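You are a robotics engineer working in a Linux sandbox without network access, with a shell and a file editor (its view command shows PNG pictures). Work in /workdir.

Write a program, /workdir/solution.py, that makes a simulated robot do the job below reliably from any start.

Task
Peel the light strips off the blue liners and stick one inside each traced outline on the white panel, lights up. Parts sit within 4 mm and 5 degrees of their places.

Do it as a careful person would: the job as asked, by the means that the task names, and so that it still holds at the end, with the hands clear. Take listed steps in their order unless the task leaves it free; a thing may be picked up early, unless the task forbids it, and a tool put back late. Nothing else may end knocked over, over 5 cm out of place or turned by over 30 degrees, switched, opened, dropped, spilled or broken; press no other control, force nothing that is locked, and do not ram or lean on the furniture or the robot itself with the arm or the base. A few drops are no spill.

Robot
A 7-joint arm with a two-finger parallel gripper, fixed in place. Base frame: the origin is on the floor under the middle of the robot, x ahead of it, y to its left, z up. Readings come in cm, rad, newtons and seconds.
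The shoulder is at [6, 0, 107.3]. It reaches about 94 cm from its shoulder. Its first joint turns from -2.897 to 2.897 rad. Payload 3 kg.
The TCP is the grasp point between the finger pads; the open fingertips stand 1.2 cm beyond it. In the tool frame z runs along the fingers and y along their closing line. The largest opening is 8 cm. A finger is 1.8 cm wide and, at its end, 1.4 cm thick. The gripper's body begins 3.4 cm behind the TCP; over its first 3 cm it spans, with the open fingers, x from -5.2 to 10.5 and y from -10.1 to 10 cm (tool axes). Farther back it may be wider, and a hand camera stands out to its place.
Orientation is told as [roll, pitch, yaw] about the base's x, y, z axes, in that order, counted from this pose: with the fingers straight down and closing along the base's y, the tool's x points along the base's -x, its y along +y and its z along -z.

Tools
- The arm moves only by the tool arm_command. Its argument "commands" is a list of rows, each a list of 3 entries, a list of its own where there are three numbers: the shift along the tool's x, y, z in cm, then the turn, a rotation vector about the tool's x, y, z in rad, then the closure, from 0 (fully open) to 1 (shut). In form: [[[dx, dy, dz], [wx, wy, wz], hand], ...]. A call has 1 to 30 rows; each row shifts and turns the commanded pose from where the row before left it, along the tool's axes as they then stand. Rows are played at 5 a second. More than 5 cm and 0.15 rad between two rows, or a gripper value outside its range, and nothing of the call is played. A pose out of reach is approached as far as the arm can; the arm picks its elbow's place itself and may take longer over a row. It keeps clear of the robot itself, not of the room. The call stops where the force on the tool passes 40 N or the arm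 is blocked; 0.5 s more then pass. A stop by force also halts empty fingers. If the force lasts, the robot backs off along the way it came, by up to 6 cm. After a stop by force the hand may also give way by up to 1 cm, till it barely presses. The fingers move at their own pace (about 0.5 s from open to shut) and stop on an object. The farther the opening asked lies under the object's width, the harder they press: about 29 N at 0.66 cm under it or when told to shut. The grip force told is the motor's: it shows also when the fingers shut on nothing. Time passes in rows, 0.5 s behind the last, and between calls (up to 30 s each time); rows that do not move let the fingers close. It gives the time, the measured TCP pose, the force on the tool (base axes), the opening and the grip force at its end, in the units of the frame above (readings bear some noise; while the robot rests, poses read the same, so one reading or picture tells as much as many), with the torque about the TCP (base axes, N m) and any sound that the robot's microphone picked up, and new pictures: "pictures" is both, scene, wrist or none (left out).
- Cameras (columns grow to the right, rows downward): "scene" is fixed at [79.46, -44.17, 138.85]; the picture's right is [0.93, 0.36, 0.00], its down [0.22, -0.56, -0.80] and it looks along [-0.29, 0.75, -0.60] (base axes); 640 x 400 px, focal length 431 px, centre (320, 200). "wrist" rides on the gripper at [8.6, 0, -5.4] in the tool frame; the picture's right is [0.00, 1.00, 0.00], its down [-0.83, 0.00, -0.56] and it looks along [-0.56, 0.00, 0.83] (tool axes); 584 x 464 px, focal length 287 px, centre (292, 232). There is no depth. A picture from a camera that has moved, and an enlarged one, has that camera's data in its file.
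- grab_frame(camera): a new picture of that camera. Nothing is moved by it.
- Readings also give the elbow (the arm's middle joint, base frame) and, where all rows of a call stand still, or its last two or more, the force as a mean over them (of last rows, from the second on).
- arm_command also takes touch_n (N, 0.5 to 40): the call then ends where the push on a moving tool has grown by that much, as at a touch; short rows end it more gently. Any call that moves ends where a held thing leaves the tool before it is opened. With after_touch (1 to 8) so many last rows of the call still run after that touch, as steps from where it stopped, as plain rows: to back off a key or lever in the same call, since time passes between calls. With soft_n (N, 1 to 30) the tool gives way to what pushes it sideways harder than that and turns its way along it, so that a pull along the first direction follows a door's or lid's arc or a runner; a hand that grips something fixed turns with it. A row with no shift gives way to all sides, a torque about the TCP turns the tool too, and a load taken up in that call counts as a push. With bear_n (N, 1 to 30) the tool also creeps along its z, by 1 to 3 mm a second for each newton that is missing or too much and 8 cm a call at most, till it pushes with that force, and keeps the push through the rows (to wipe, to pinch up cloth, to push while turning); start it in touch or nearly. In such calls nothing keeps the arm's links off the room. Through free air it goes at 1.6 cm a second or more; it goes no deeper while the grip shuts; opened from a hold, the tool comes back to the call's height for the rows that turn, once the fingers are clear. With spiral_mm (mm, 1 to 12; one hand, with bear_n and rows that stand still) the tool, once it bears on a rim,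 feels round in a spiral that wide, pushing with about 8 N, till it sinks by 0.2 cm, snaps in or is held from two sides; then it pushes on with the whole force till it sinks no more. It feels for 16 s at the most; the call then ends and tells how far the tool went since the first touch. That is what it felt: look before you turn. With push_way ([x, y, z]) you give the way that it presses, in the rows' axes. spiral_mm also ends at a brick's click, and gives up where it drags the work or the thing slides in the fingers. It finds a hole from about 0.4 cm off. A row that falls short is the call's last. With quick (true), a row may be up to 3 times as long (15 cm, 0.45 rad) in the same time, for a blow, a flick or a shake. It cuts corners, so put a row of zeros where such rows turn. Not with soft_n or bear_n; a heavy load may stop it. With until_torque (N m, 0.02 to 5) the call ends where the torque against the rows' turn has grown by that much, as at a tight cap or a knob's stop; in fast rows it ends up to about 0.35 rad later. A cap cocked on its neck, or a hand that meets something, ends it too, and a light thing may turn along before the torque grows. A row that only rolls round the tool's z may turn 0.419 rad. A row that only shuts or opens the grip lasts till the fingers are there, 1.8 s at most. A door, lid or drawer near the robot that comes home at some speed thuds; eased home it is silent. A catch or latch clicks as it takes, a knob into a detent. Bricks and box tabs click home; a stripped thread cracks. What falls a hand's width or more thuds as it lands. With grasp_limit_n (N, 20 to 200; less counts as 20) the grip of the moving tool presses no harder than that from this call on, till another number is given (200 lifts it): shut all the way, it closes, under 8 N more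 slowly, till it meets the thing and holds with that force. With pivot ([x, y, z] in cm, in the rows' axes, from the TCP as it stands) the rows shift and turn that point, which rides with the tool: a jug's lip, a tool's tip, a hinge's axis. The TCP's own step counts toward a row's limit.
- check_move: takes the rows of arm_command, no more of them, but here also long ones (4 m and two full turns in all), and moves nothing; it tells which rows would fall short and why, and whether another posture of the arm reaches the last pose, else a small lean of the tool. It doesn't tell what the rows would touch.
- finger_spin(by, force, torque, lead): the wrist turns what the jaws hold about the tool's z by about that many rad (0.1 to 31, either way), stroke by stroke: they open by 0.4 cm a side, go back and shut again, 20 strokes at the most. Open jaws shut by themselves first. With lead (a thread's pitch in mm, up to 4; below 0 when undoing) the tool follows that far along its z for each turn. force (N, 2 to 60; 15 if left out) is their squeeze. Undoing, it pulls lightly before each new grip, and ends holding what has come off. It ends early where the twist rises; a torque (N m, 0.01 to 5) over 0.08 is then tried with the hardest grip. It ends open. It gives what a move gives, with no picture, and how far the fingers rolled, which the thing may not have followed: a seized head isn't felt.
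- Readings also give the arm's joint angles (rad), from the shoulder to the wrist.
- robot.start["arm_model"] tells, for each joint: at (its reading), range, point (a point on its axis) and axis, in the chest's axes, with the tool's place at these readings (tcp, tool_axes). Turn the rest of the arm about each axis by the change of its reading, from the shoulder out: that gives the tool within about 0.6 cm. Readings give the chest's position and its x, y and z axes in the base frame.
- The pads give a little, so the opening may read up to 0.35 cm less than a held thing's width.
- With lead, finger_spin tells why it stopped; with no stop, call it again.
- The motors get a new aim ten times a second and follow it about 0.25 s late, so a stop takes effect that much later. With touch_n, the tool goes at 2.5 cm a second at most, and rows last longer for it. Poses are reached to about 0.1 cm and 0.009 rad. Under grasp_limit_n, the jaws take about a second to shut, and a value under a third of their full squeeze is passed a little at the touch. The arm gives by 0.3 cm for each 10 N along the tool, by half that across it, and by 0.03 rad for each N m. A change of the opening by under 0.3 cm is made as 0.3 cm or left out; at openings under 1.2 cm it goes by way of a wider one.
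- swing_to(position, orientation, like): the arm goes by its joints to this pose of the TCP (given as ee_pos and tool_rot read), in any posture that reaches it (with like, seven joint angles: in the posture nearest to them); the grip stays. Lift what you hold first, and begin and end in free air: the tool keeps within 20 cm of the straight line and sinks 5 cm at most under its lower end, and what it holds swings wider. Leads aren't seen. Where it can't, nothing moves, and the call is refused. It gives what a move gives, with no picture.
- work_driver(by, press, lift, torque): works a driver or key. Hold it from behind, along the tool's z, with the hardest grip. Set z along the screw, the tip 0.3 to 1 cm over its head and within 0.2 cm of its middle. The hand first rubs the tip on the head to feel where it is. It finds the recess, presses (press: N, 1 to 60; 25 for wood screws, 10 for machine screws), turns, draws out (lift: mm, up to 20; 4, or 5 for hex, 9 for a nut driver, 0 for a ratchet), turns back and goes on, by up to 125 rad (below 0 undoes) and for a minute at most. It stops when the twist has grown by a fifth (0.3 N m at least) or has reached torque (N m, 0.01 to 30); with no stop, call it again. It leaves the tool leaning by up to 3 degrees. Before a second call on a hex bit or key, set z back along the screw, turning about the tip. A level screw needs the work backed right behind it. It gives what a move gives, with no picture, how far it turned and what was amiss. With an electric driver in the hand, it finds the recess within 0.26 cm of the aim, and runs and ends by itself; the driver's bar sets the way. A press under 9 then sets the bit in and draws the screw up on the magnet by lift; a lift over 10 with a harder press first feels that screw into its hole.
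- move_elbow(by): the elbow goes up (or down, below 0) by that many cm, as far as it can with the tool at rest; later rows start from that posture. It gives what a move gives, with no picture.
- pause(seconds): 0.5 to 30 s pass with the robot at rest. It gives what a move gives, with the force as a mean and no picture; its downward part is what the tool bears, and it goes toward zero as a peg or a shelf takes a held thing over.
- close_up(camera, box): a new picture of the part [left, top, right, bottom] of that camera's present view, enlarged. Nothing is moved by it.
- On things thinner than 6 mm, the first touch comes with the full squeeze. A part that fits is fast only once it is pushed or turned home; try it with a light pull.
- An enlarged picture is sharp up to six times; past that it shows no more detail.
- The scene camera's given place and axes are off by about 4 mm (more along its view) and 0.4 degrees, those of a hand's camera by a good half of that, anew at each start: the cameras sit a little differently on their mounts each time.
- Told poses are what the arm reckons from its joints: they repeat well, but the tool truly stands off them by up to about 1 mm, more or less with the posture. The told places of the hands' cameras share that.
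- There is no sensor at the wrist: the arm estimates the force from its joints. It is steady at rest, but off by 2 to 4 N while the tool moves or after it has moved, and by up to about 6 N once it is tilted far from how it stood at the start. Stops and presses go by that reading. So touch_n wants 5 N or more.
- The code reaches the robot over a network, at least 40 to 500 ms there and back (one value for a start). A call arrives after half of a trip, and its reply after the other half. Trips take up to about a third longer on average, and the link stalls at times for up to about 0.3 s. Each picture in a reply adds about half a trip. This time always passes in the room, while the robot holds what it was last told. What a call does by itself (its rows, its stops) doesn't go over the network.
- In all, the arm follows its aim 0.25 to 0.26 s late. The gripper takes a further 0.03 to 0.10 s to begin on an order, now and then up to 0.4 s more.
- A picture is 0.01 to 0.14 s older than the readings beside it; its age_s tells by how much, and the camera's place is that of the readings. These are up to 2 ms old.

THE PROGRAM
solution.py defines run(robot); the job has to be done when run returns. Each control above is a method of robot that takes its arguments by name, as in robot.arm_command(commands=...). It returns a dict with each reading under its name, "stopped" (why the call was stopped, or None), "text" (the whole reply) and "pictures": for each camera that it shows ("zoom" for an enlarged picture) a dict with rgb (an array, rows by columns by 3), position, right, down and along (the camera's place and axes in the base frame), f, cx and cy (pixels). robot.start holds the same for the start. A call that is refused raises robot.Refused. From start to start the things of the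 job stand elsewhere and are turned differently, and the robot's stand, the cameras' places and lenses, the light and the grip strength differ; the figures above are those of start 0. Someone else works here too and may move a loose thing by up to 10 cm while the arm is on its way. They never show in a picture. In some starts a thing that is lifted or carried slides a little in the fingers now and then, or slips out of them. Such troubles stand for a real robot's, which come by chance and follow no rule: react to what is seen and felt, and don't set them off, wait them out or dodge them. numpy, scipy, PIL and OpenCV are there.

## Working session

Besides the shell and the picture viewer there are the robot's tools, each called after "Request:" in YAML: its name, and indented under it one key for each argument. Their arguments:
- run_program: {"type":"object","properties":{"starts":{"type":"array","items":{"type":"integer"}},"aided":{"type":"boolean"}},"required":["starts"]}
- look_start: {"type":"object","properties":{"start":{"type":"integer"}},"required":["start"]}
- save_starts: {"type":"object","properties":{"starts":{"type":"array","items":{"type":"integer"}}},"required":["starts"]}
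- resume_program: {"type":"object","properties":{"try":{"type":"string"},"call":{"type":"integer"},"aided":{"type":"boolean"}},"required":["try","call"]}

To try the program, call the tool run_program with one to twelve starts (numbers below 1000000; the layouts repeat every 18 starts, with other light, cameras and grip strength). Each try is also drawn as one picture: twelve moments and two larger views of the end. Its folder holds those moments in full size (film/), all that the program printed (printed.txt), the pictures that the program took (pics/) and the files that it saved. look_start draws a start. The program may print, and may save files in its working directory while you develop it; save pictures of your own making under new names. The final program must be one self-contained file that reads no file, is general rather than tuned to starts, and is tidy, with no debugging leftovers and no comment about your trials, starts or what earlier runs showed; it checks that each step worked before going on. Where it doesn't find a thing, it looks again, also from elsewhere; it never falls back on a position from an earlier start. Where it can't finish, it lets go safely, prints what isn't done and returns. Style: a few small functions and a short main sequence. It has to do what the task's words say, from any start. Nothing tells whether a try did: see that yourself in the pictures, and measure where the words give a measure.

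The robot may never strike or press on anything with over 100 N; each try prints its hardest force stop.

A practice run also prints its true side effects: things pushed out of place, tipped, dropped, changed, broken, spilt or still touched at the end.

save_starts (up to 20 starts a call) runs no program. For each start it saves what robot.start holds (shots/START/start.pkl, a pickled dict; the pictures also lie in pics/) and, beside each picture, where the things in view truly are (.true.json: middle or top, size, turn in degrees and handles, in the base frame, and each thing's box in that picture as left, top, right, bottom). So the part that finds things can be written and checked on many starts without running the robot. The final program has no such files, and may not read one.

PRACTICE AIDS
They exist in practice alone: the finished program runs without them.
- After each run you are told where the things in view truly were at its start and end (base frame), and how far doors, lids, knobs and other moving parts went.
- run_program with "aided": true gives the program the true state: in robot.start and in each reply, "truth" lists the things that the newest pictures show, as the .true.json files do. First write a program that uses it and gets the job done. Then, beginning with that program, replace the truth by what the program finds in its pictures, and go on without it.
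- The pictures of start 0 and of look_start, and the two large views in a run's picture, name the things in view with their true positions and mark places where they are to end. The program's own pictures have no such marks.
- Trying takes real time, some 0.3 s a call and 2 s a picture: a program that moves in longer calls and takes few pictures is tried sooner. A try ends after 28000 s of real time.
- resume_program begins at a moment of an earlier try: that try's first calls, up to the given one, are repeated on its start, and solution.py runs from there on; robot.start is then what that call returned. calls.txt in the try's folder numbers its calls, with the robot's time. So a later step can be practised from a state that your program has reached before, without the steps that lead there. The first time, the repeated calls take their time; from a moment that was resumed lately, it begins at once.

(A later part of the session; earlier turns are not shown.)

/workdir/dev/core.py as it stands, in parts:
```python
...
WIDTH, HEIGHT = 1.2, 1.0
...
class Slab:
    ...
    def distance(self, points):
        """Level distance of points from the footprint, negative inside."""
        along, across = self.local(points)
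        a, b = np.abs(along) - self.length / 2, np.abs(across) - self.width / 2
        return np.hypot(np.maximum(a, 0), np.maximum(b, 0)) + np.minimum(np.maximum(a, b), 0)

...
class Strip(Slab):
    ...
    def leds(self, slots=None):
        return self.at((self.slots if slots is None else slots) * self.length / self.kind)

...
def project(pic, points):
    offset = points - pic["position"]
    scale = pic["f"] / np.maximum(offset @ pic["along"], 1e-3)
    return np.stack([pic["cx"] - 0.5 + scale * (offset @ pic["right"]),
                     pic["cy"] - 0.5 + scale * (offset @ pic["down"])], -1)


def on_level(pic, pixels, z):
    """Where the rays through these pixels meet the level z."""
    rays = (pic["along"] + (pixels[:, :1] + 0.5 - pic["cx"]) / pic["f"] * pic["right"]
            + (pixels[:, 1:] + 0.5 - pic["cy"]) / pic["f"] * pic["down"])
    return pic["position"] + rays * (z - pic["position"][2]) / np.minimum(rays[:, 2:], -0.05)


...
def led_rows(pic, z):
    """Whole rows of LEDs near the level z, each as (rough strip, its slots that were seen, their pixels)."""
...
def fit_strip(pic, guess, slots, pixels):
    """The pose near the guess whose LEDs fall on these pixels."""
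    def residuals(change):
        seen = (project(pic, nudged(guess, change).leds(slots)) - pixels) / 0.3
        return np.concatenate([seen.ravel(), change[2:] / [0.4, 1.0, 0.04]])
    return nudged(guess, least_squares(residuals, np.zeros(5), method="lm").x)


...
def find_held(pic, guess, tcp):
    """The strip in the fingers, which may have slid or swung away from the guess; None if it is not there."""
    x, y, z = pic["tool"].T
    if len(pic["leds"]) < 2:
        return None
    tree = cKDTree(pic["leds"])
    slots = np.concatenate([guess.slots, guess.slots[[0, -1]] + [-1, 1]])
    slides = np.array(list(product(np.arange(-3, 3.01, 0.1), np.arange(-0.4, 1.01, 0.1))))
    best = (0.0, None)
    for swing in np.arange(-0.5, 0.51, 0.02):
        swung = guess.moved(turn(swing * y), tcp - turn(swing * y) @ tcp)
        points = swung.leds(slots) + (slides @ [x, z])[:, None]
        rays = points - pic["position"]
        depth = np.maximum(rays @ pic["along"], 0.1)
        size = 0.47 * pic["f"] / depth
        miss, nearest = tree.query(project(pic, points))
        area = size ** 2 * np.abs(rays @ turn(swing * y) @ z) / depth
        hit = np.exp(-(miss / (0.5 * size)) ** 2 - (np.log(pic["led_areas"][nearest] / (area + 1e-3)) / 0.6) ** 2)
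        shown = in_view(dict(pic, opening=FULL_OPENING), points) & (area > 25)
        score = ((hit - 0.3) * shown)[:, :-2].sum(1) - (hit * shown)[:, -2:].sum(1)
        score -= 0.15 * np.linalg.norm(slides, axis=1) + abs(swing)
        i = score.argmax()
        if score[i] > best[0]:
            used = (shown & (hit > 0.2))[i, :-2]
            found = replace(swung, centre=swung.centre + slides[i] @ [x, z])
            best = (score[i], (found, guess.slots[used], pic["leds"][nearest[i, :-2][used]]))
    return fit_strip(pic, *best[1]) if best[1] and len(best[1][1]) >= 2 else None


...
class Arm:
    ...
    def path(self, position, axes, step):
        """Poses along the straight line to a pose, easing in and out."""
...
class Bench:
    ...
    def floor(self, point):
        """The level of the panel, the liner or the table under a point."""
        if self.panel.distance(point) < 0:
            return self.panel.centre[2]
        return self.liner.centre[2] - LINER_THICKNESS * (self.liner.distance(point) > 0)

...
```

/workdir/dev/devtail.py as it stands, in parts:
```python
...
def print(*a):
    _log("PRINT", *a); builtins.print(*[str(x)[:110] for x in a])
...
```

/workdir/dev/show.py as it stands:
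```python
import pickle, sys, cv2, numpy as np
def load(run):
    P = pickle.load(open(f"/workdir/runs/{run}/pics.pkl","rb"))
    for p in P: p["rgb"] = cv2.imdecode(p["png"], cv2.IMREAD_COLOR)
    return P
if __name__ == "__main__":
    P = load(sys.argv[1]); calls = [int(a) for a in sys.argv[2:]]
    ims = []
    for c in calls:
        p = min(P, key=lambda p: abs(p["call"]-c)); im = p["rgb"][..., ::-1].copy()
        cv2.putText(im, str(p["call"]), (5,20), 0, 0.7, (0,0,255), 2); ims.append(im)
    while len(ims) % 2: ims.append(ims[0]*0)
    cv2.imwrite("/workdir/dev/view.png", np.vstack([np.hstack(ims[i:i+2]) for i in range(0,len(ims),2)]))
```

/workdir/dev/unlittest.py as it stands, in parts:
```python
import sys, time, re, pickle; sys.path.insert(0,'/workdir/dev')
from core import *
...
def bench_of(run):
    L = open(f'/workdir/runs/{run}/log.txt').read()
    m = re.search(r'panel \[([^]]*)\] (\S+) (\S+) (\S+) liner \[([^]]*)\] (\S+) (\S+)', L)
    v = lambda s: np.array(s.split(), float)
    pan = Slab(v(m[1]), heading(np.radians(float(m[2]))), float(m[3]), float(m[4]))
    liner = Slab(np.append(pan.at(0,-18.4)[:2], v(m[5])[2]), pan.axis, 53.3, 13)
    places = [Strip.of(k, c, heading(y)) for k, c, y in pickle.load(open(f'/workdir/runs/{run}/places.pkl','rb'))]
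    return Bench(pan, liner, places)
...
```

```bash
cd /workdir && cat > dev/litstats.py <<'E'
import sys; sys.path.insert(0,'/workdir/dev')
from unlittest import *
rows=[]
for run in sys.argv[1:]:
    b = bench_of(run)
    for p in pickle.load(open(f"/workdir/runs/{run}/pics.pkl","rb")):
        if p['call'] < 36 or not p['truth'] or p['opening'] < 1.3: continue
        p['rgb'] = np.zeros((464,584,3),np.uint8)
        for rough, slots, pixels in led_rows(p, b.panel.centre[2] + 0.5):
            top = b.floor(rough.centre) + HEIGHT
            centre = on_level(p, project(p, rough.centre[None]), top)[0]
            s = fit_strip(p, replace(rough, centre=centre), slots, pixels)
            rays = s.leds(slots) - p['position']; depth = rays @ p['along']
            exp = (0.47*p['f']/depth)**2 * np.abs(rays[:,2])/depth
            area = p['led_areas'][cKDTree(p['leds']).query(pixels)[1]]
            T = [t for t in p['truth'] if abs(t['size'][0]-s.length)<0.1 and np.linalg.norm((np.array(t['centre'])-s.centre)[:2])<1.5]
            label = 'none' if not T else 'lit' if T[0]['tilt']<45 else 'side'
            res = np.abs(project(p, s.leds(slots))-pixels).max()
            rows.append((label, s.kind, s.seen_from, s.centre[2]-top, np.median(area/exp), np.median(exp), res, b.panel.distance(s.centre)<-1, run, p['call']))
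for label in ('lit','side','none'):
  for short in (False, True):
    for lo,hi in ((0,19),(19,30),(30,99)):
        R = np.array([r[2:8] for r in rows if r[0]==label and (r[1]==3)==short and lo<r[2]<=hi], float)
        if len(R):
            q=lambda x: np.array2string(np.percentile(x,[0,2,50,98,100]),precision=2) if len(x) else ''
            print(label, 'S' if short else 'L', hi, len(R), 'dz', q(R[:,1]), 'dzP', q(R[R[:,5]>0,1]), 'ratio', q(R[:,2]), 'exp', np.percentile(R[:,3],[0,50]).round())
E
python3 dev/litstats.py 017_start0 017_start2 017_start9 017_start16 019_start25 | sed 's/  */ /g'
```

```text
lit L 19 184 dz [-0.11 -0.1 -0.05 0.13 0.27] dzP [-0.11 -0.09 -0.05 0.02 0.04] ratio [0.72 0.73 0.79 0.95 0.96] exp [53. 70.]
lit L 30 392 dz [-0.09 -0.07 -0.01 0.14 0.28] dzP [-0.09 -0.07 -0.01 0.03 0.04] ratio [0.66 0.68 0.79 0.95 1.1 ] exp [16. 28.]
lit L 99 215 dz [-0.09 -0.07 -0.01 0.17 0.22] dzP [-0.09 -0.07 -0.01 0.04 0.05] ratio [0.61 0.69 0.81 1.22 1.42] exp [11. 25.]
lit S 19 154 dz [-0.11 -0.09 -0.04 0.22 0.73] dzP [-0.11 -0.09 -0.05 -0.01 0.01] ratio [0.55 0.72 0.78 0.98 1.02] exp [40. 68.]
lit S 30 103 dz [-0.08 -0.07 -0.01 0.21 0.28] dzP [-0.08 -0.07 -0.01 0.02 0.03] ratio [0.62 0.69 0.8 0.98 1.04] exp [18. 27.]
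lit S 99 60 dz [-0.09 -0.07 -0. 0.33 0.35] dzP [-0.09 -0.08 -0.01 0.01 0.03] ratio [0.66 0.73 0.86 1.45 1.62] exp [ 9. 21.]
side L 19 2 dz [-0.38 -0.37 -0.06 0.25 0.27] dzP ratio [0.29 0.3 0.4 0.51 0.51] exp [62. 67.]
side L 30 4 dz [-0.42 -0.42 -0.4 -0.32 -0.32] dzP [-0.42 -0.42 -0.41 -0.4 -0.4 ] ratio [0.36 0.37 0.51 0.53 0.53] exp [25. 35.]
side S 19 59 dz [-0.44 -0.43 -0.37 -0.04 0.05] dzP [-0.44 -0.43 -0.37 -0.31 -0.31] ratio [0.33 0.34 0.36 0.4 0.52] exp [ 66. 122.]
side S 30 13 dz [-0.37 -0.34 -0.17 0.07 0.08] dzP [-0.37 -0.37 -0.29 -0.21 -0.2 ] ratio [0.21 0.21 0.26 0.46 0.46] exp [30. 45.]
none L 19 2 dz [-1.4 -1.4 -1.37 -1.33 -1.33] dzP ratio [0.18 0.18 0.18 0.18 0.18] exp [122. 123.]
none S 19 2 dz [-0.86 -0.85 -0.6 -0.36 -0.35] dzP ratio [0.29 0.3 0.68 1.06 1.08] exp [107. 118.]
none S 30 4 dz [-0.12 -0.12 -0.11 -0.08 -0.08] dzP [-0.12 -0.12 -0.11 -0.08 -0.08] ratio [0.81 0.82 0.9 1.33 1.36] exp [13. 49.]
none S 99 32 dz [-1.06 -0.8 0.13 1.94 2.18] dzP [-0.19 -0.19 -0.19 -0.19 -0.19] ratio [0.49 0.52 0.89 4.75 5.01] exp [ 6. 14.]
```

```bash
cd /workdir && python3 dev/litstats.py 018_start19 018_start1 010_start5 | sed 's/  */ /g'; python3 dev/show.py 019_start1 672 705 818 352
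```

```text
lit L 19 24 dz [-0.05 -0.05 -0.02 0.02 0.02] dzP [-0.05 -0.04 -0.01 0.02 0.02] ratio [0.84 0.84 0.89 0.95 0.96] exp [52. 69.]
lit L 30 97 dz [-0.08 -0.06 -0. 0.69 0.71] dzP [-0.08 -0.06 0. 0.69 0.71] ratio [0.56 0.6 0.77 0.92 0.95] exp [18. 27.]
lit L 99 123 dz [-0.11 -0.07 0. 0.07 0.67] dzP [-0.11 -0.07 0. 0.07 0.67] ratio [0.74 0.75 0.8 1.13 1.22] exp [10. 19.]
lit S 19 13 dz [-0.27 -0.21 -0.01 0.14 0.15] dzP [-0.03 -0.03 -0.02 0.01 0.01] ratio [0.85 0.85 0.9 1.03 1.03] exp [41. 69.]
lit S 30 54 dz [-0.25 -0.04 -0.01 0.03 0.06] dzP [-0.03 -0.03 -0. 0.05 0.06] ratio [0.55 0.56 0.77 0.96 1.08] exp [21. 39.]
lit S 99 52 dz [-0.04 -0.04 0. 0.07 0.1 ] dzP [-0.04 -0.04 0. 0.07 0.1 ] ratio [0.73 0.75 0.82 1.2 1.21] exp [ 9. 18.]
none S 30 2 dz [-1.39 -1.36 -0.7 -0.04 -0.02] dzP ratio [0.22 0.23 0.62 1. 1.01] exp [14. 28.]
none S 99 8 dz [-0.44 -0.4 0.06 1.37 1.38] dzP [-0.14 -0.14 -0.14 -0.13 -0.13] ratio [0.68 0.71 1. 1.63 1.65] exp [ 7. 10.]
```

View /workdir/dev/view.png

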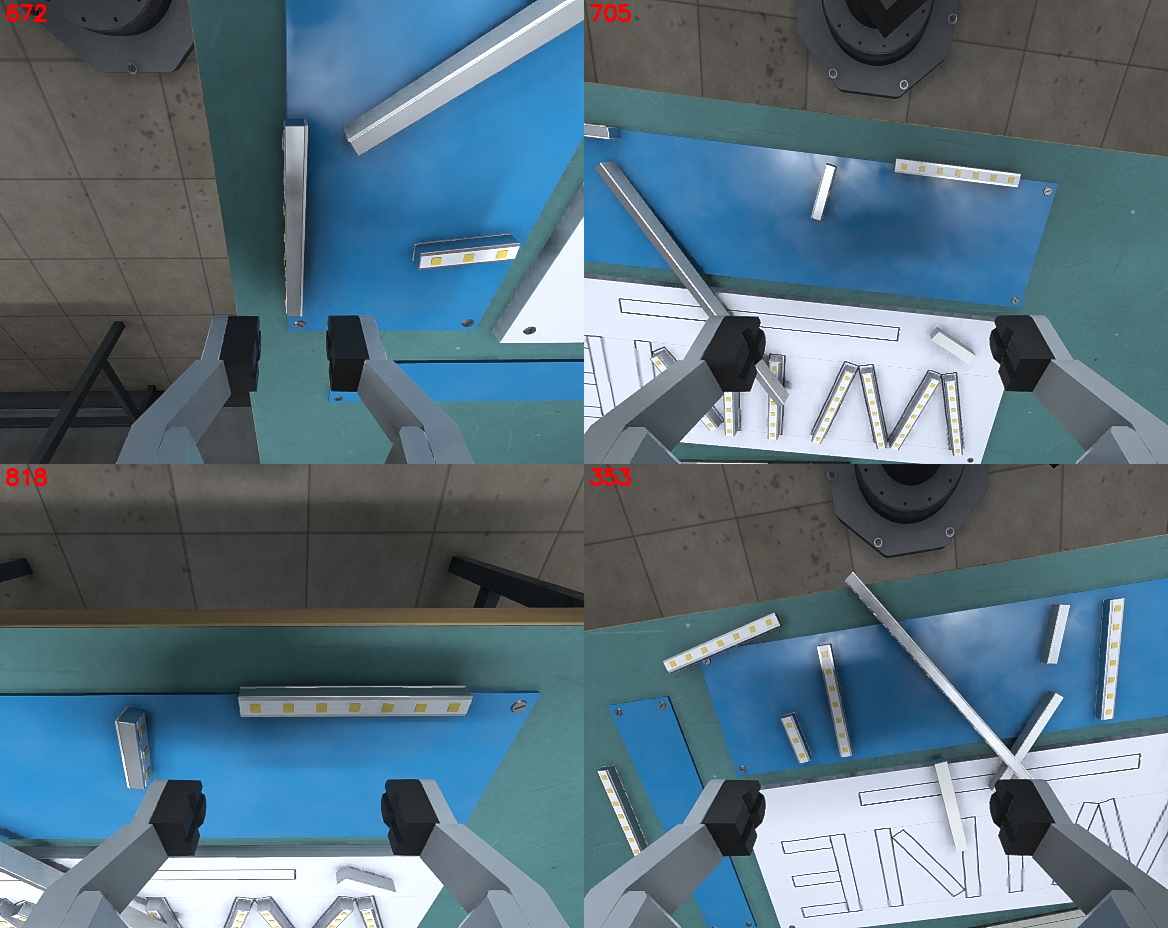

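```bash
cd /workdir; ls; ls dev; wc -l dev/core.py; sed -n 1,400p dev/core.py
```

```text
__pycache__
dev
pics
runs
shots
solution.py
start0
base.py
brief.sh
build.sh
chain.py
coarse.py
core.py
core_v1.py
devtail.py
exp_scramble.py
exp_tumble.py
heldtest.py
leds.py
litstats.py
ortho.py
outl.py
panels.json
plantest.py
rowstats.py
show.py
t16.py
truth.py
unlittest.py
view.png
1157 dev/core.py
"""Take the light strips off their liners and stick one inside each outline on the white panel.

Strips are recognised by their rows of yellow LEDs, outlines by their dark lines.
Lengths are in cm, angles in rad, and places in the base frame unless said otherwise.
"""
from collections import Counter
from dataclasses import dataclass, field, replace
from itertools import product

import cv2
import numpy as np
from scipy.optimize import least_squares, minimize
from scipy.spatial import cKDTree
from scipy.spatial.transform import Rotation

# The parts.
UNDERLINE, LONG, SHORT = 17, 7, 3                   # a strip's kind is its number of LEDs
LENGTH = {UNDERLINE: 28.0, LONG: 11.0, SHORT: 5.0}
NAME = {UNDERLINE: "underline", LONG: "long", SHORT: "short"}
WIDTH, HEIGHT = 1.2, 1.0
OUTLINE_MARGIN = 0.22                               # an outline runs this far outside its strip
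LINER_THICKNESS = 0.3

# The robot.
UP = np.array([0.0, 0.0, 1.0])
FINGERS_DOWN = np.diag([-1.0, 1.0, -1.0])
CAMERA = np.array([8.6, 0.0, -5.4])                 # tool frame
HAND_CORNERS = np.array([[x, y, -3.4] for x in (-5.2, 10.5) for y in (-10.1, 10.1)])
FINGER_TIP, FINGER_HALF_WIDTH, FINGER_THICKNESS = 1.2, 0.9, 1.4
FULL_OPENING = 8.0
TCP_TO_WRIST, WRIST_OFFSET = 20.7, 8.8
WRIST_REACH = (22.0, 70.5)                          # least and most distance of the wrist from the shoulder
TWIST_RANGE = (-1.85, 3.52)                         # the hand's yaw, counted from the arm's bearing
EASY_RADIUS = 55.0

# The way of working.
TIP_GAP = 0.3                                       # fingertips stay this far above a strip's underside
TOLERANCES = (0.18, 0.24, 0.3)                      # how far a strip's ends may be off at the first, second, later tries
CARRY_HEIGHT, TRAVEL_HEIGHT = 4.0, 5.0              # of the TCP above the panel


class Setback(Exception):
    """A step did not work; the hand has to let go and look again."""


# ---------------------------------------------------------------- geometry

def heading(yaw):
    return np.array([np.cos(yaw), np.sin(yaw), 0.0])


def yaw_of(vector):
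    return np.arctan2(vector[1], vector[0])


def wrap(angle):
    return (angle + np.pi) % (2 * np.pi) - np.pi


def turn(rotvec):
    return Rotation.from_rotvec(rotvec).as_matrix()


def turn_between(a, b):
    """The smallest rotation vector that takes the unit vector a to b."""
    normal = np.cross(a, b)
    return normal * np.arctan2(np.linalg.norm(normal), a @ b) / max(np.linalg.norm(normal), 1e-9)


def tool_axes(yaw, pitch=0.0, roll=0.0):
    """Tool axes with the camera facing along yaw; a positive pitch makes it look more steeply down."""
    return Rotation.from_euler("xyz", [roll, pitch, yaw]).as_matrix() @ FINGERS_DOWN


def grid(centre, yaw, half_length, half_width, step):
    """A level, turned grid of points, as rows by columns by 3."""
    u, v = np.meshgrid(np.arange(-half_length, half_length, step), np.arange(-half_width, half_width, step))
    return centre + u[..., None] * heading(yaw) + v[..., None] * heading(yaw + np.pi / 2)


@dataclass(eq=False)
class Slab:
    """A flat rectangular thing, told by the middle of its top and its long axis."""
    centre: np.ndarray
    axis: np.ndarray
    length: float
    width: float

    @property
    def yaw(self):
        return yaw_of(self.axis)

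    def at(self, along, across=0.0):
        return (self.centre + np.multiply.outer(along, self.axis)
                + np.multiply.outer(across, heading(self.yaw + np.pi / 2)))

    def local(self, points):
        offset = points - self.centre
        return offset @ heading(self.yaw), offset @ heading(self.yaw + np.pi / 2)

    def distance(self, points):
        """Level distance of points from the footprint, negative inside."""
        along, across = self.local(points)
        a, b = np.abs(along) - self.length / 2, np.abs(across) - self.width / 2
        return np.hypot(np.maximum(a, 0), np.maximum(b, 0)) + np.minimum(np.maximum(a, b), 0)

    def rim(self):
        along = np.linspace(-0.5, 0.5, int(self.length * 8)) * self.length
        across = np.linspace(-0.5, 0.5, int(self.width * 8)) * self.width
        return np.concatenate([self.at(along, s * self.width / 2) for s in (-1, 1)]
                              + [self.at(s * self.length / 2, across) for s in (-1, 1)])


@dataclass(eq=False)
class Strip(Slab):
    """A light strip, or the place where one is to lie."""
    kind: int = LONG
    seen_from: float = np.inf     # the camera's distance when it was measured
    lit: bool = True              # its LEDs face up
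    settled: bool = False         # a close look has shown it inside an outline

    @staticmethod
    def of(kind, centre, axis, **state):
        return Strip(np.array(centre), axis / np.linalg.norm(axis), LENGTH[kind], WIDTH, kind, **state)

    @property
    def ends(self):
        return self.at(np.array([-0.5, 0.5]) * self.length)

    @property
    def slots(self):
        return np.arange(self.kind) - (self.kind - 1) / 2

    def leds(self, slots=None):
        return self.at((self.slots if slots is None else slots) * self.length / self.kind)

    def misfit(self, other):
        """How far its worse end is, on the level, from the other's; a short strip counts as longer, to bound its angle."""
        ends = np.array([-0.5, 0.5]) * max(self.length, 8.0)
        apart = self.at(ends) - other.at(ends * np.copysign(1, self.axis @ other.axis))
        return np.linalg.norm(apart[:, :2], axis=1).max()

    def moved(self, axes, shift):
        return replace(self, centre=axes @ self.centre + shift, axis=axes @ self.axis)


# ---------------------------------------------------------------- pictures

def project(pic, points):
    offset = points - pic["position"]
    scale = pic["f"] / np.maximum(offset @ pic["along"], 1e-3)
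    return np.stack([pic["cx"] - 0.5 + scale * (offset @ pic["right"]),
                     pic["cy"] - 0.5 + scale * (offset @ pic["down"])], -1)


def on_level(pic, pixels, z):
    """Where the rays through these pixels meet the level z."""
    rays = (pic["along"] + (pixels[:, :1] + 0.5 - pic["cx"]) / pic["f"] * pic["right"]
            + (pixels[:, 1:] + 0.5 - pic["cy"]) / pic["f"] * pic["down"])
    return pic["position"] + rays * (z - pic["position"][2]) / np.minimum(rays[:, 2:], -0.05)


def in_view(pic, points):
    """Which points lie within the picture and are not hidden by the fingers."""
    u, v = np.moveaxis(project(pic, points), -1, 0)
    rows, columns = pic["rgb"].shape[:2]
    inside = (u > 2) & (u < columns - 3) & (v > 2) & (v < rows - 3)
    if "opening" not in pic:
        return inside
    return inside & ((v < pic["cy"] + 0.255 * pic["f"]) | (np.abs(u - pic["cx"]) < 0.046 * pic["f"] * pic["opening"]))


def sample(pic, image, points):
    """The image's values at a grid of points, NaN where they are not in view."""
    pixels = project(pic, points).astype(np.float32)
    values = cv2.remap(image.astype(np.float32), pixels[..., 0], pixels[..., 1], cv2.INTER_LINEAR)
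    return np.where(in_view(pic, points), values, np.nan)


def remounted(pic, mount):
    """The hand camera's picture with its place corrected by a shift and a turn in the tool frame."""
    tool = pic["tool"]
    axes = {name: turn(tool @ mount[3:]) @ pic[name] for name in ("right", "down", "along")}
    return dict(pic, position=pic["position"] + tool @ mount[:3], **axes)


def blue_mask(pic):
    hue, saturation, value = cv2.split(cv2.cvtColor(cv2.GaussianBlur(pic["rgb"], (0, 0), 1), cv2.COLOR_RGB2HSV))
    return (hue > 96) & (hue < 111) & (saturation > 105) & (value > 50)


def ink(pic):
    """How much darker each pixel is than its surroundings, for thin lines only."""
    grey = cv2.GaussianBlur(pic["rgb"].mean(2).astype(np.float32), (0, 0), 0.6)
    paper = cv2.morphologyEx(grey, cv2.MORPH_CLOSE, np.ones((7, 7)))
    return (paper - grey) / (paper + 20)


def find_leds(pic):
    """Pixel centres and areas of the small yellow patches."""
    red, green, blue = cv2.split(np.log(cv2.GaussianBlur(pic["rgb"].astype(np.float32), (0, 0), 0.8) + 12))
    white = (np.abs(red - blue) < 0.3) & (np.abs(green - red) < 0.15) & (blue >= np.percentile(blue, 60))
    yellow = np.minimum(red, green) - blue
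    yellow -= np.median(yellow[white]) if white.any() else 0
    yellow[(red - green > 0.28) | (green - red > 0.12) | (red < np.log(50))] = 0
    _, labels, boxes, _ = cv2.connectedComponentsWithStats((yellow > 0.075).astype(np.uint8))
    found = []
    for label, (x, y, w, h, area) in enumerate(boxes[1:], 1):
        box = np.s_[y:y + h, x:x + w]
        patch = np.where(labels[box] == label, yellow[box], 0)
        cut_off = min(x, y) == 0 or y + h == yellow.shape[0] or x + w == yellow.shape[1]
        if area >= 3 and max(w, h) < 50 and patch.max() > 0.11 and not cut_off:
            weight = np.clip(patch / patch.max() - 0.35, 0, 0.3) / 0.3
            rows, columns = np.mgrid[box]
            found.append([np.average(columns, weights=weight), np.average(rows, weights=weight), weight.sum()])
    found = np.array(found).reshape(-1, 3)
    return found[:, :2], found[:, 2]


# ---------------------------------------------------------------- finding the strips

def led_rows(pic, z):
    """Whole rows of LEDs near the level z, each as (rough strip, its slots that were seen, their pixels)."""
    pixels = pic["leds"]
    if len(pixels) < SHORT:
        return []
    points = on_level(pic, pixels, z)
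    tree, free = cKDTree(points), np.linalg.norm(points - pic["position"], axis=1) < 60
    apart = np.linalg.norm(points[:, None] - points, axis=2)
    rows = []
    for kind, length in LENGTH.items():
        span = length * (kind - 1) / kind
        for i, j in zip(*np.nonzero(np.triu(np.abs(apart / span - 1) < 0.15))):
            step = (points[j] - points[i]) / (kind - 1)
            miss, nearest = tree.query(points[i] + np.arange(-1, kind + 1)[:, None] * step)
            aside = np.abs((points[nearest] - points[i]) @ heading(yaw_of(step) + np.pi / 2))
            hit = (miss < max(0.3, 0.025 * length)) & (aside < 0.25) & free[nearest]
            whole = hit[1] and hit[-2] and not hit[0] and not hit[-1] and hit.sum() >= 0.8 * kind
            if whole and in_view(pic, np.array([points[i] - 1.2 * step, points[j] + 1.2 * step])).all():
                free[nearest[hit]] = False
                middle = (points[i] + points[j]) / 2
                strip = Strip.of(kind, middle, step, seen_from=np.linalg.norm(middle - pic["position"]))
                rows.append((strip, strip.slots[hit[1:-1]], pixels[nearest[hit]]))
    return rows


def nudged(strip, change):
    """The strip shifted by change[:3], with its axis bent sideways and upward by change[3:]."""
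    axis = strip.axis + change[3] * heading(strip.yaw + np.pi / 2) + change[4] * UP
    return replace(strip, centre=strip.centre + change[:3], axis=axis / np.linalg.norm(axis))


def fit_strip(pic, guess, slots, pixels):
    """The pose near the guess whose LEDs fall on these pixels."""
    def residuals(change):
        seen = (project(pic, nudged(guess, change).leds(slots)) - pixels) / 0.3
        return np.concatenate([seen.ravel(), change[2:] / [0.4, 1.0, 0.04]])
    return nudged(guess, least_squares(residuals, np.zeros(5), method="lm").x)


def calibrate(pics, z):
    """The hand camera's mounting error that makes the views agree, and the strips that two or more of them show."""
    tracks = []
    for view, pic in enumerate(pics):
        for strip, slots, pixels in led_rows(pic, z):
            track = next((t for t in tracks if t[0].kind == strip.kind and t[0].misfit(strip) < 2.0), None)
            if track is None:
                tracks.append(track := (strip, []))
            track[1].append((view, slots * np.sign(track[0].axis @ strip.axis), pixels))
    tracks = [t for t in tracks if len(t[1]) > 1]
    if len(tracks) < 3:
        raise Setback("too few strips were seen from several sides")

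    def strips(x):
        return [nudged(t[0], change) for t, change in zip(tracks, x[6:].reshape(-1, 5))]

    def residuals(x):
        views = [remounted(pic, x[:6]) for pic in pics]
        seen = [(project(views[view], strip.leds(slots)) - pixels).ravel() / 0.3
                for strip, track in zip(strips(x), tracks) for view, slots, pixels in track[1]]
        return np.concatenate(seen + [x[:3] / 0.2, x[3:6] / 0.004])
    x = least_squares(residuals, np.zeros(6 + 5 * len(tracks)), loss="soft_l1", x_scale="jac", max_nfev=60).x
    return x[:6], strips(x)


def find_held(pic, guess, tcp):
    """The strip in the fingers, which may have slid or swung away from the guess; None if it is not there."""
    x, y, z = pic["tool"].T
    if len(pic["leds"]) < 2:
        return None
    tree = cKDTree(pic["leds"])
    slots = np.concatenate([guess.slots, guess.slots[[0, -1]] + [-1, 1]])
    slides = np.array(list(product(np.arange(-3, 3.01, 0.1), np.arange(-0.4, 1.01, 0.1))))
    best = (0.0, None)
    for swing in np.arange(-0.5, 0.51, 0.02):
        swung = guess.moved(turn(swing * y), tcp - turn(swing * y) @ tcp)
        points = swung.leds(slots) + (slides @ [x, z])[:, None]
        rays = points - pic["position"]
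        depth = np.maximum(rays @ pic["along"], 0.1)
        size = 0.47 * pic["f"] / depth
        miss, nearest = tree.query(project(pic, points))
        area = size ** 2 * np.abs(rays @ turn(swing * y) @ z) / depth
        hit = np.exp(-(miss / (0.5 * size)) ** 2 - (np.log(pic["led_areas"][nearest] / (area + 1e-3)) / 0.6) ** 2)
        shown = in_view(dict(pic, opening=FULL_OPENING), points) & (area > 25)
        score = ((hit - 0.3) * shown)[:, :-2].sum(1) - (hit * shown)[:, -2:].sum(1)
        score -= 0.15 * np.linalg.norm(slides, axis=1) + abs(swing)
        i = score.argmax()
        if score[i] > best[0]:
            used = (shown & (hit > 0.2))[i, :-2]
            found = replace(swung, centre=swung.centre + slides[i] @ [x, z])
            best = (score[i], (found, guess.slots[used], pic["leds"][nearest[i, :-2][used]]))
    return fit_strip(pic, *best[1]) if best[1] and len(best[1][1]) >= 2 else None


# ---------------------------------------------------------------- finding the panel and its outlines

def find_blue(pics):
    """The middle of the blue that two pictures agree on, at the height where they agree best."""
    masks = [blue_mask(pic) for pic in pics]
    best = (0.2, None)
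    for z in np.arange(40, 100, 0.5):
        points = grid(z * UP, 0, 110, 110, 1.0)
        votes = np.array([sample(pic, mask, points) for pic, mask in zip(pics, masks)])
        both = np.nan_to_num(votes.min(0))
        score = both.sum() / (np.nansum(votes.max(0)) + 100)
        if score > best[0]:
            blue = np.nan_to_num(np.fmin.reduce(votes)) > 0.5
            _, labels = cv2.connectedComponents(cv2.dilate(blue.astype(np.uint8), np.ones((5, 5))))
            best = (score, points[blue & (labels == np.bincount(labels.ravel(), both.ravel()).argmax())].mean(0))
    return best[1]


def find_panel(pic, blue):
    """The large white rectangle next to the blue, with its axis in the direction of reading."""
    step, inset = 0.25, 4.0
    points = grid(blue, 0, 60, 60, step)
    red = sample(pic, pic["rgb"][..., 0], points)
    level = cv2.threshold(red[np.isfinite(red)].astype(np.uint8), 0, 255, cv2.THRESH_OTSU)[0]
    white = cv2.morphologyEx((red > level).astype(np.uint8), cv2.MORPH_CLOSE, np.ones((3, 3)))
    count, labels = cv2.connectedComponents((cv2.distanceTransform(white, cv2.DIST_L2, 5) * step > inset).astype(np.uint8))
    for core in sorted((points[labels == k] for k in range(1, count)), key=lambda c: np.linalg.norm(c.mean(0) - blue)):
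        (x, y), sides, angle = cv2.minAreaRect(core[:, :2].astype(np.float32))
        if len(core) * step ** 2 > max(200, 0.93 * np.prod(sides)):
            axis = heading(np.radians(angle + (0 if sides[0] > sides[1] else 90)))
            centre = np.array([x, y, blue[2]])
            axis *= np.sign(np.cross(axis, centre - blue)[2])
            panel = Slab(centre, axis, max(sides) + 2 * inset, min(sides) + 2 * inset)
            if in_view(pic, replace(panel, length=panel.length + 2, width=panel.width + 2).rim()).all():
                return panel
    return None


def find_liner(pics, panel, z):
    """The long blue liner in front of the panel; it takes several views, since it glares."""
    points = grid(np.append(panel.centre[:2], z), panel.yaw, panel.length / 2, 40, 0.25)
    votes = np.array([sample(pic, blue_mask(pic), points) for pic in pics])
    blue = np.nansum(votes, 0) > 0.4 * np.isfinite(votes).sum(0)
    band = blue.mean(1) > 0.3
    if not band.any():
        raise Setback("the liner was not seen")
    points = points[band][:, blue[band].any(0)]
    along, across = panel.local(points)
    return Slab((points[0, 0] + points[-1, -1]) / 2, panel.axis, np.ptp(along), np.ptp(across))


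def ink_maps(pics, panel, z, step):
    points = grid(np.append(panel.centre[:2], z), panel.yaw, panel.length / 2 - 0.8, panel.width / 2 - 0.8, step)
    return points, np.array([sample(pic, pic["ink"], points) for pic in pics])


def panel_height(pics, panel):
    """The level at which the lines on the panel coincide in all views."""
    def agreement(z):
        maps = np.nan_to_num(ink_maps(pics, panel, z, 0.1)[1])
        return (maps.sum(0) ** 2 - (maps ** 2).sum(0)).sum()
    rough = max(panel.centre[2] + np.arange(-1.5, 1.5, 0.1), key=agreement)
    return max(rough + np.arange(-0.08, 0.09, 0.02), key=agreement)


def line_map(pics, panel):
    """A function that tells, from 0 to 1, how clearly a line is drawn at points of the panel."""
    step = 0.05
    points, maps = ink_maps(pics, panel, panel.centre[2], step)
    lines = np.nansum(maps, 0) / np.maximum(np.isfinite(maps).sum(0), 1)
    lines = cv2.GaussianBlur(np.minimum(lines / (np.percentile(lines, 97) + 1e-6), 1).astype(np.float32), (0, 0), 1.4)
    corner = replace(panel, centre=points[0, 0])
    return lambda p: cv2.remap(lines, *(c.astype(np.float32) / step for c in corner.local(p)), cv2.INTER_LINEAR)


def frame_score(frame, inside, k, w):
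    """For each pixel, the weakest part of a rectangle around it, 2 k by 2 w large, less what shows inside it."""
    sides, ends = cv2.blur(frame, (k | 1, 1)), cv2.blur(frame, (1, 2 * w - 3))
    parts = [np.roll(sides, (i, j), (0, 1)) for i in (-w, w) for j in (-k // 2, k // 2)]
    parts += [np.roll(ends, j, 1) for j in (-k, k)]
    return np.min(parts, 0) - cv2.blur(inside, (2 * k - 7, 5))


def outline_candidates(lines, panel, angle):
    """Scored places, turned by this angle on the panel, where all four sides of an outline are drawn."""
    step, cos, sin = 0.1, abs(np.cos(angle)), abs(np.sin(angle))
```

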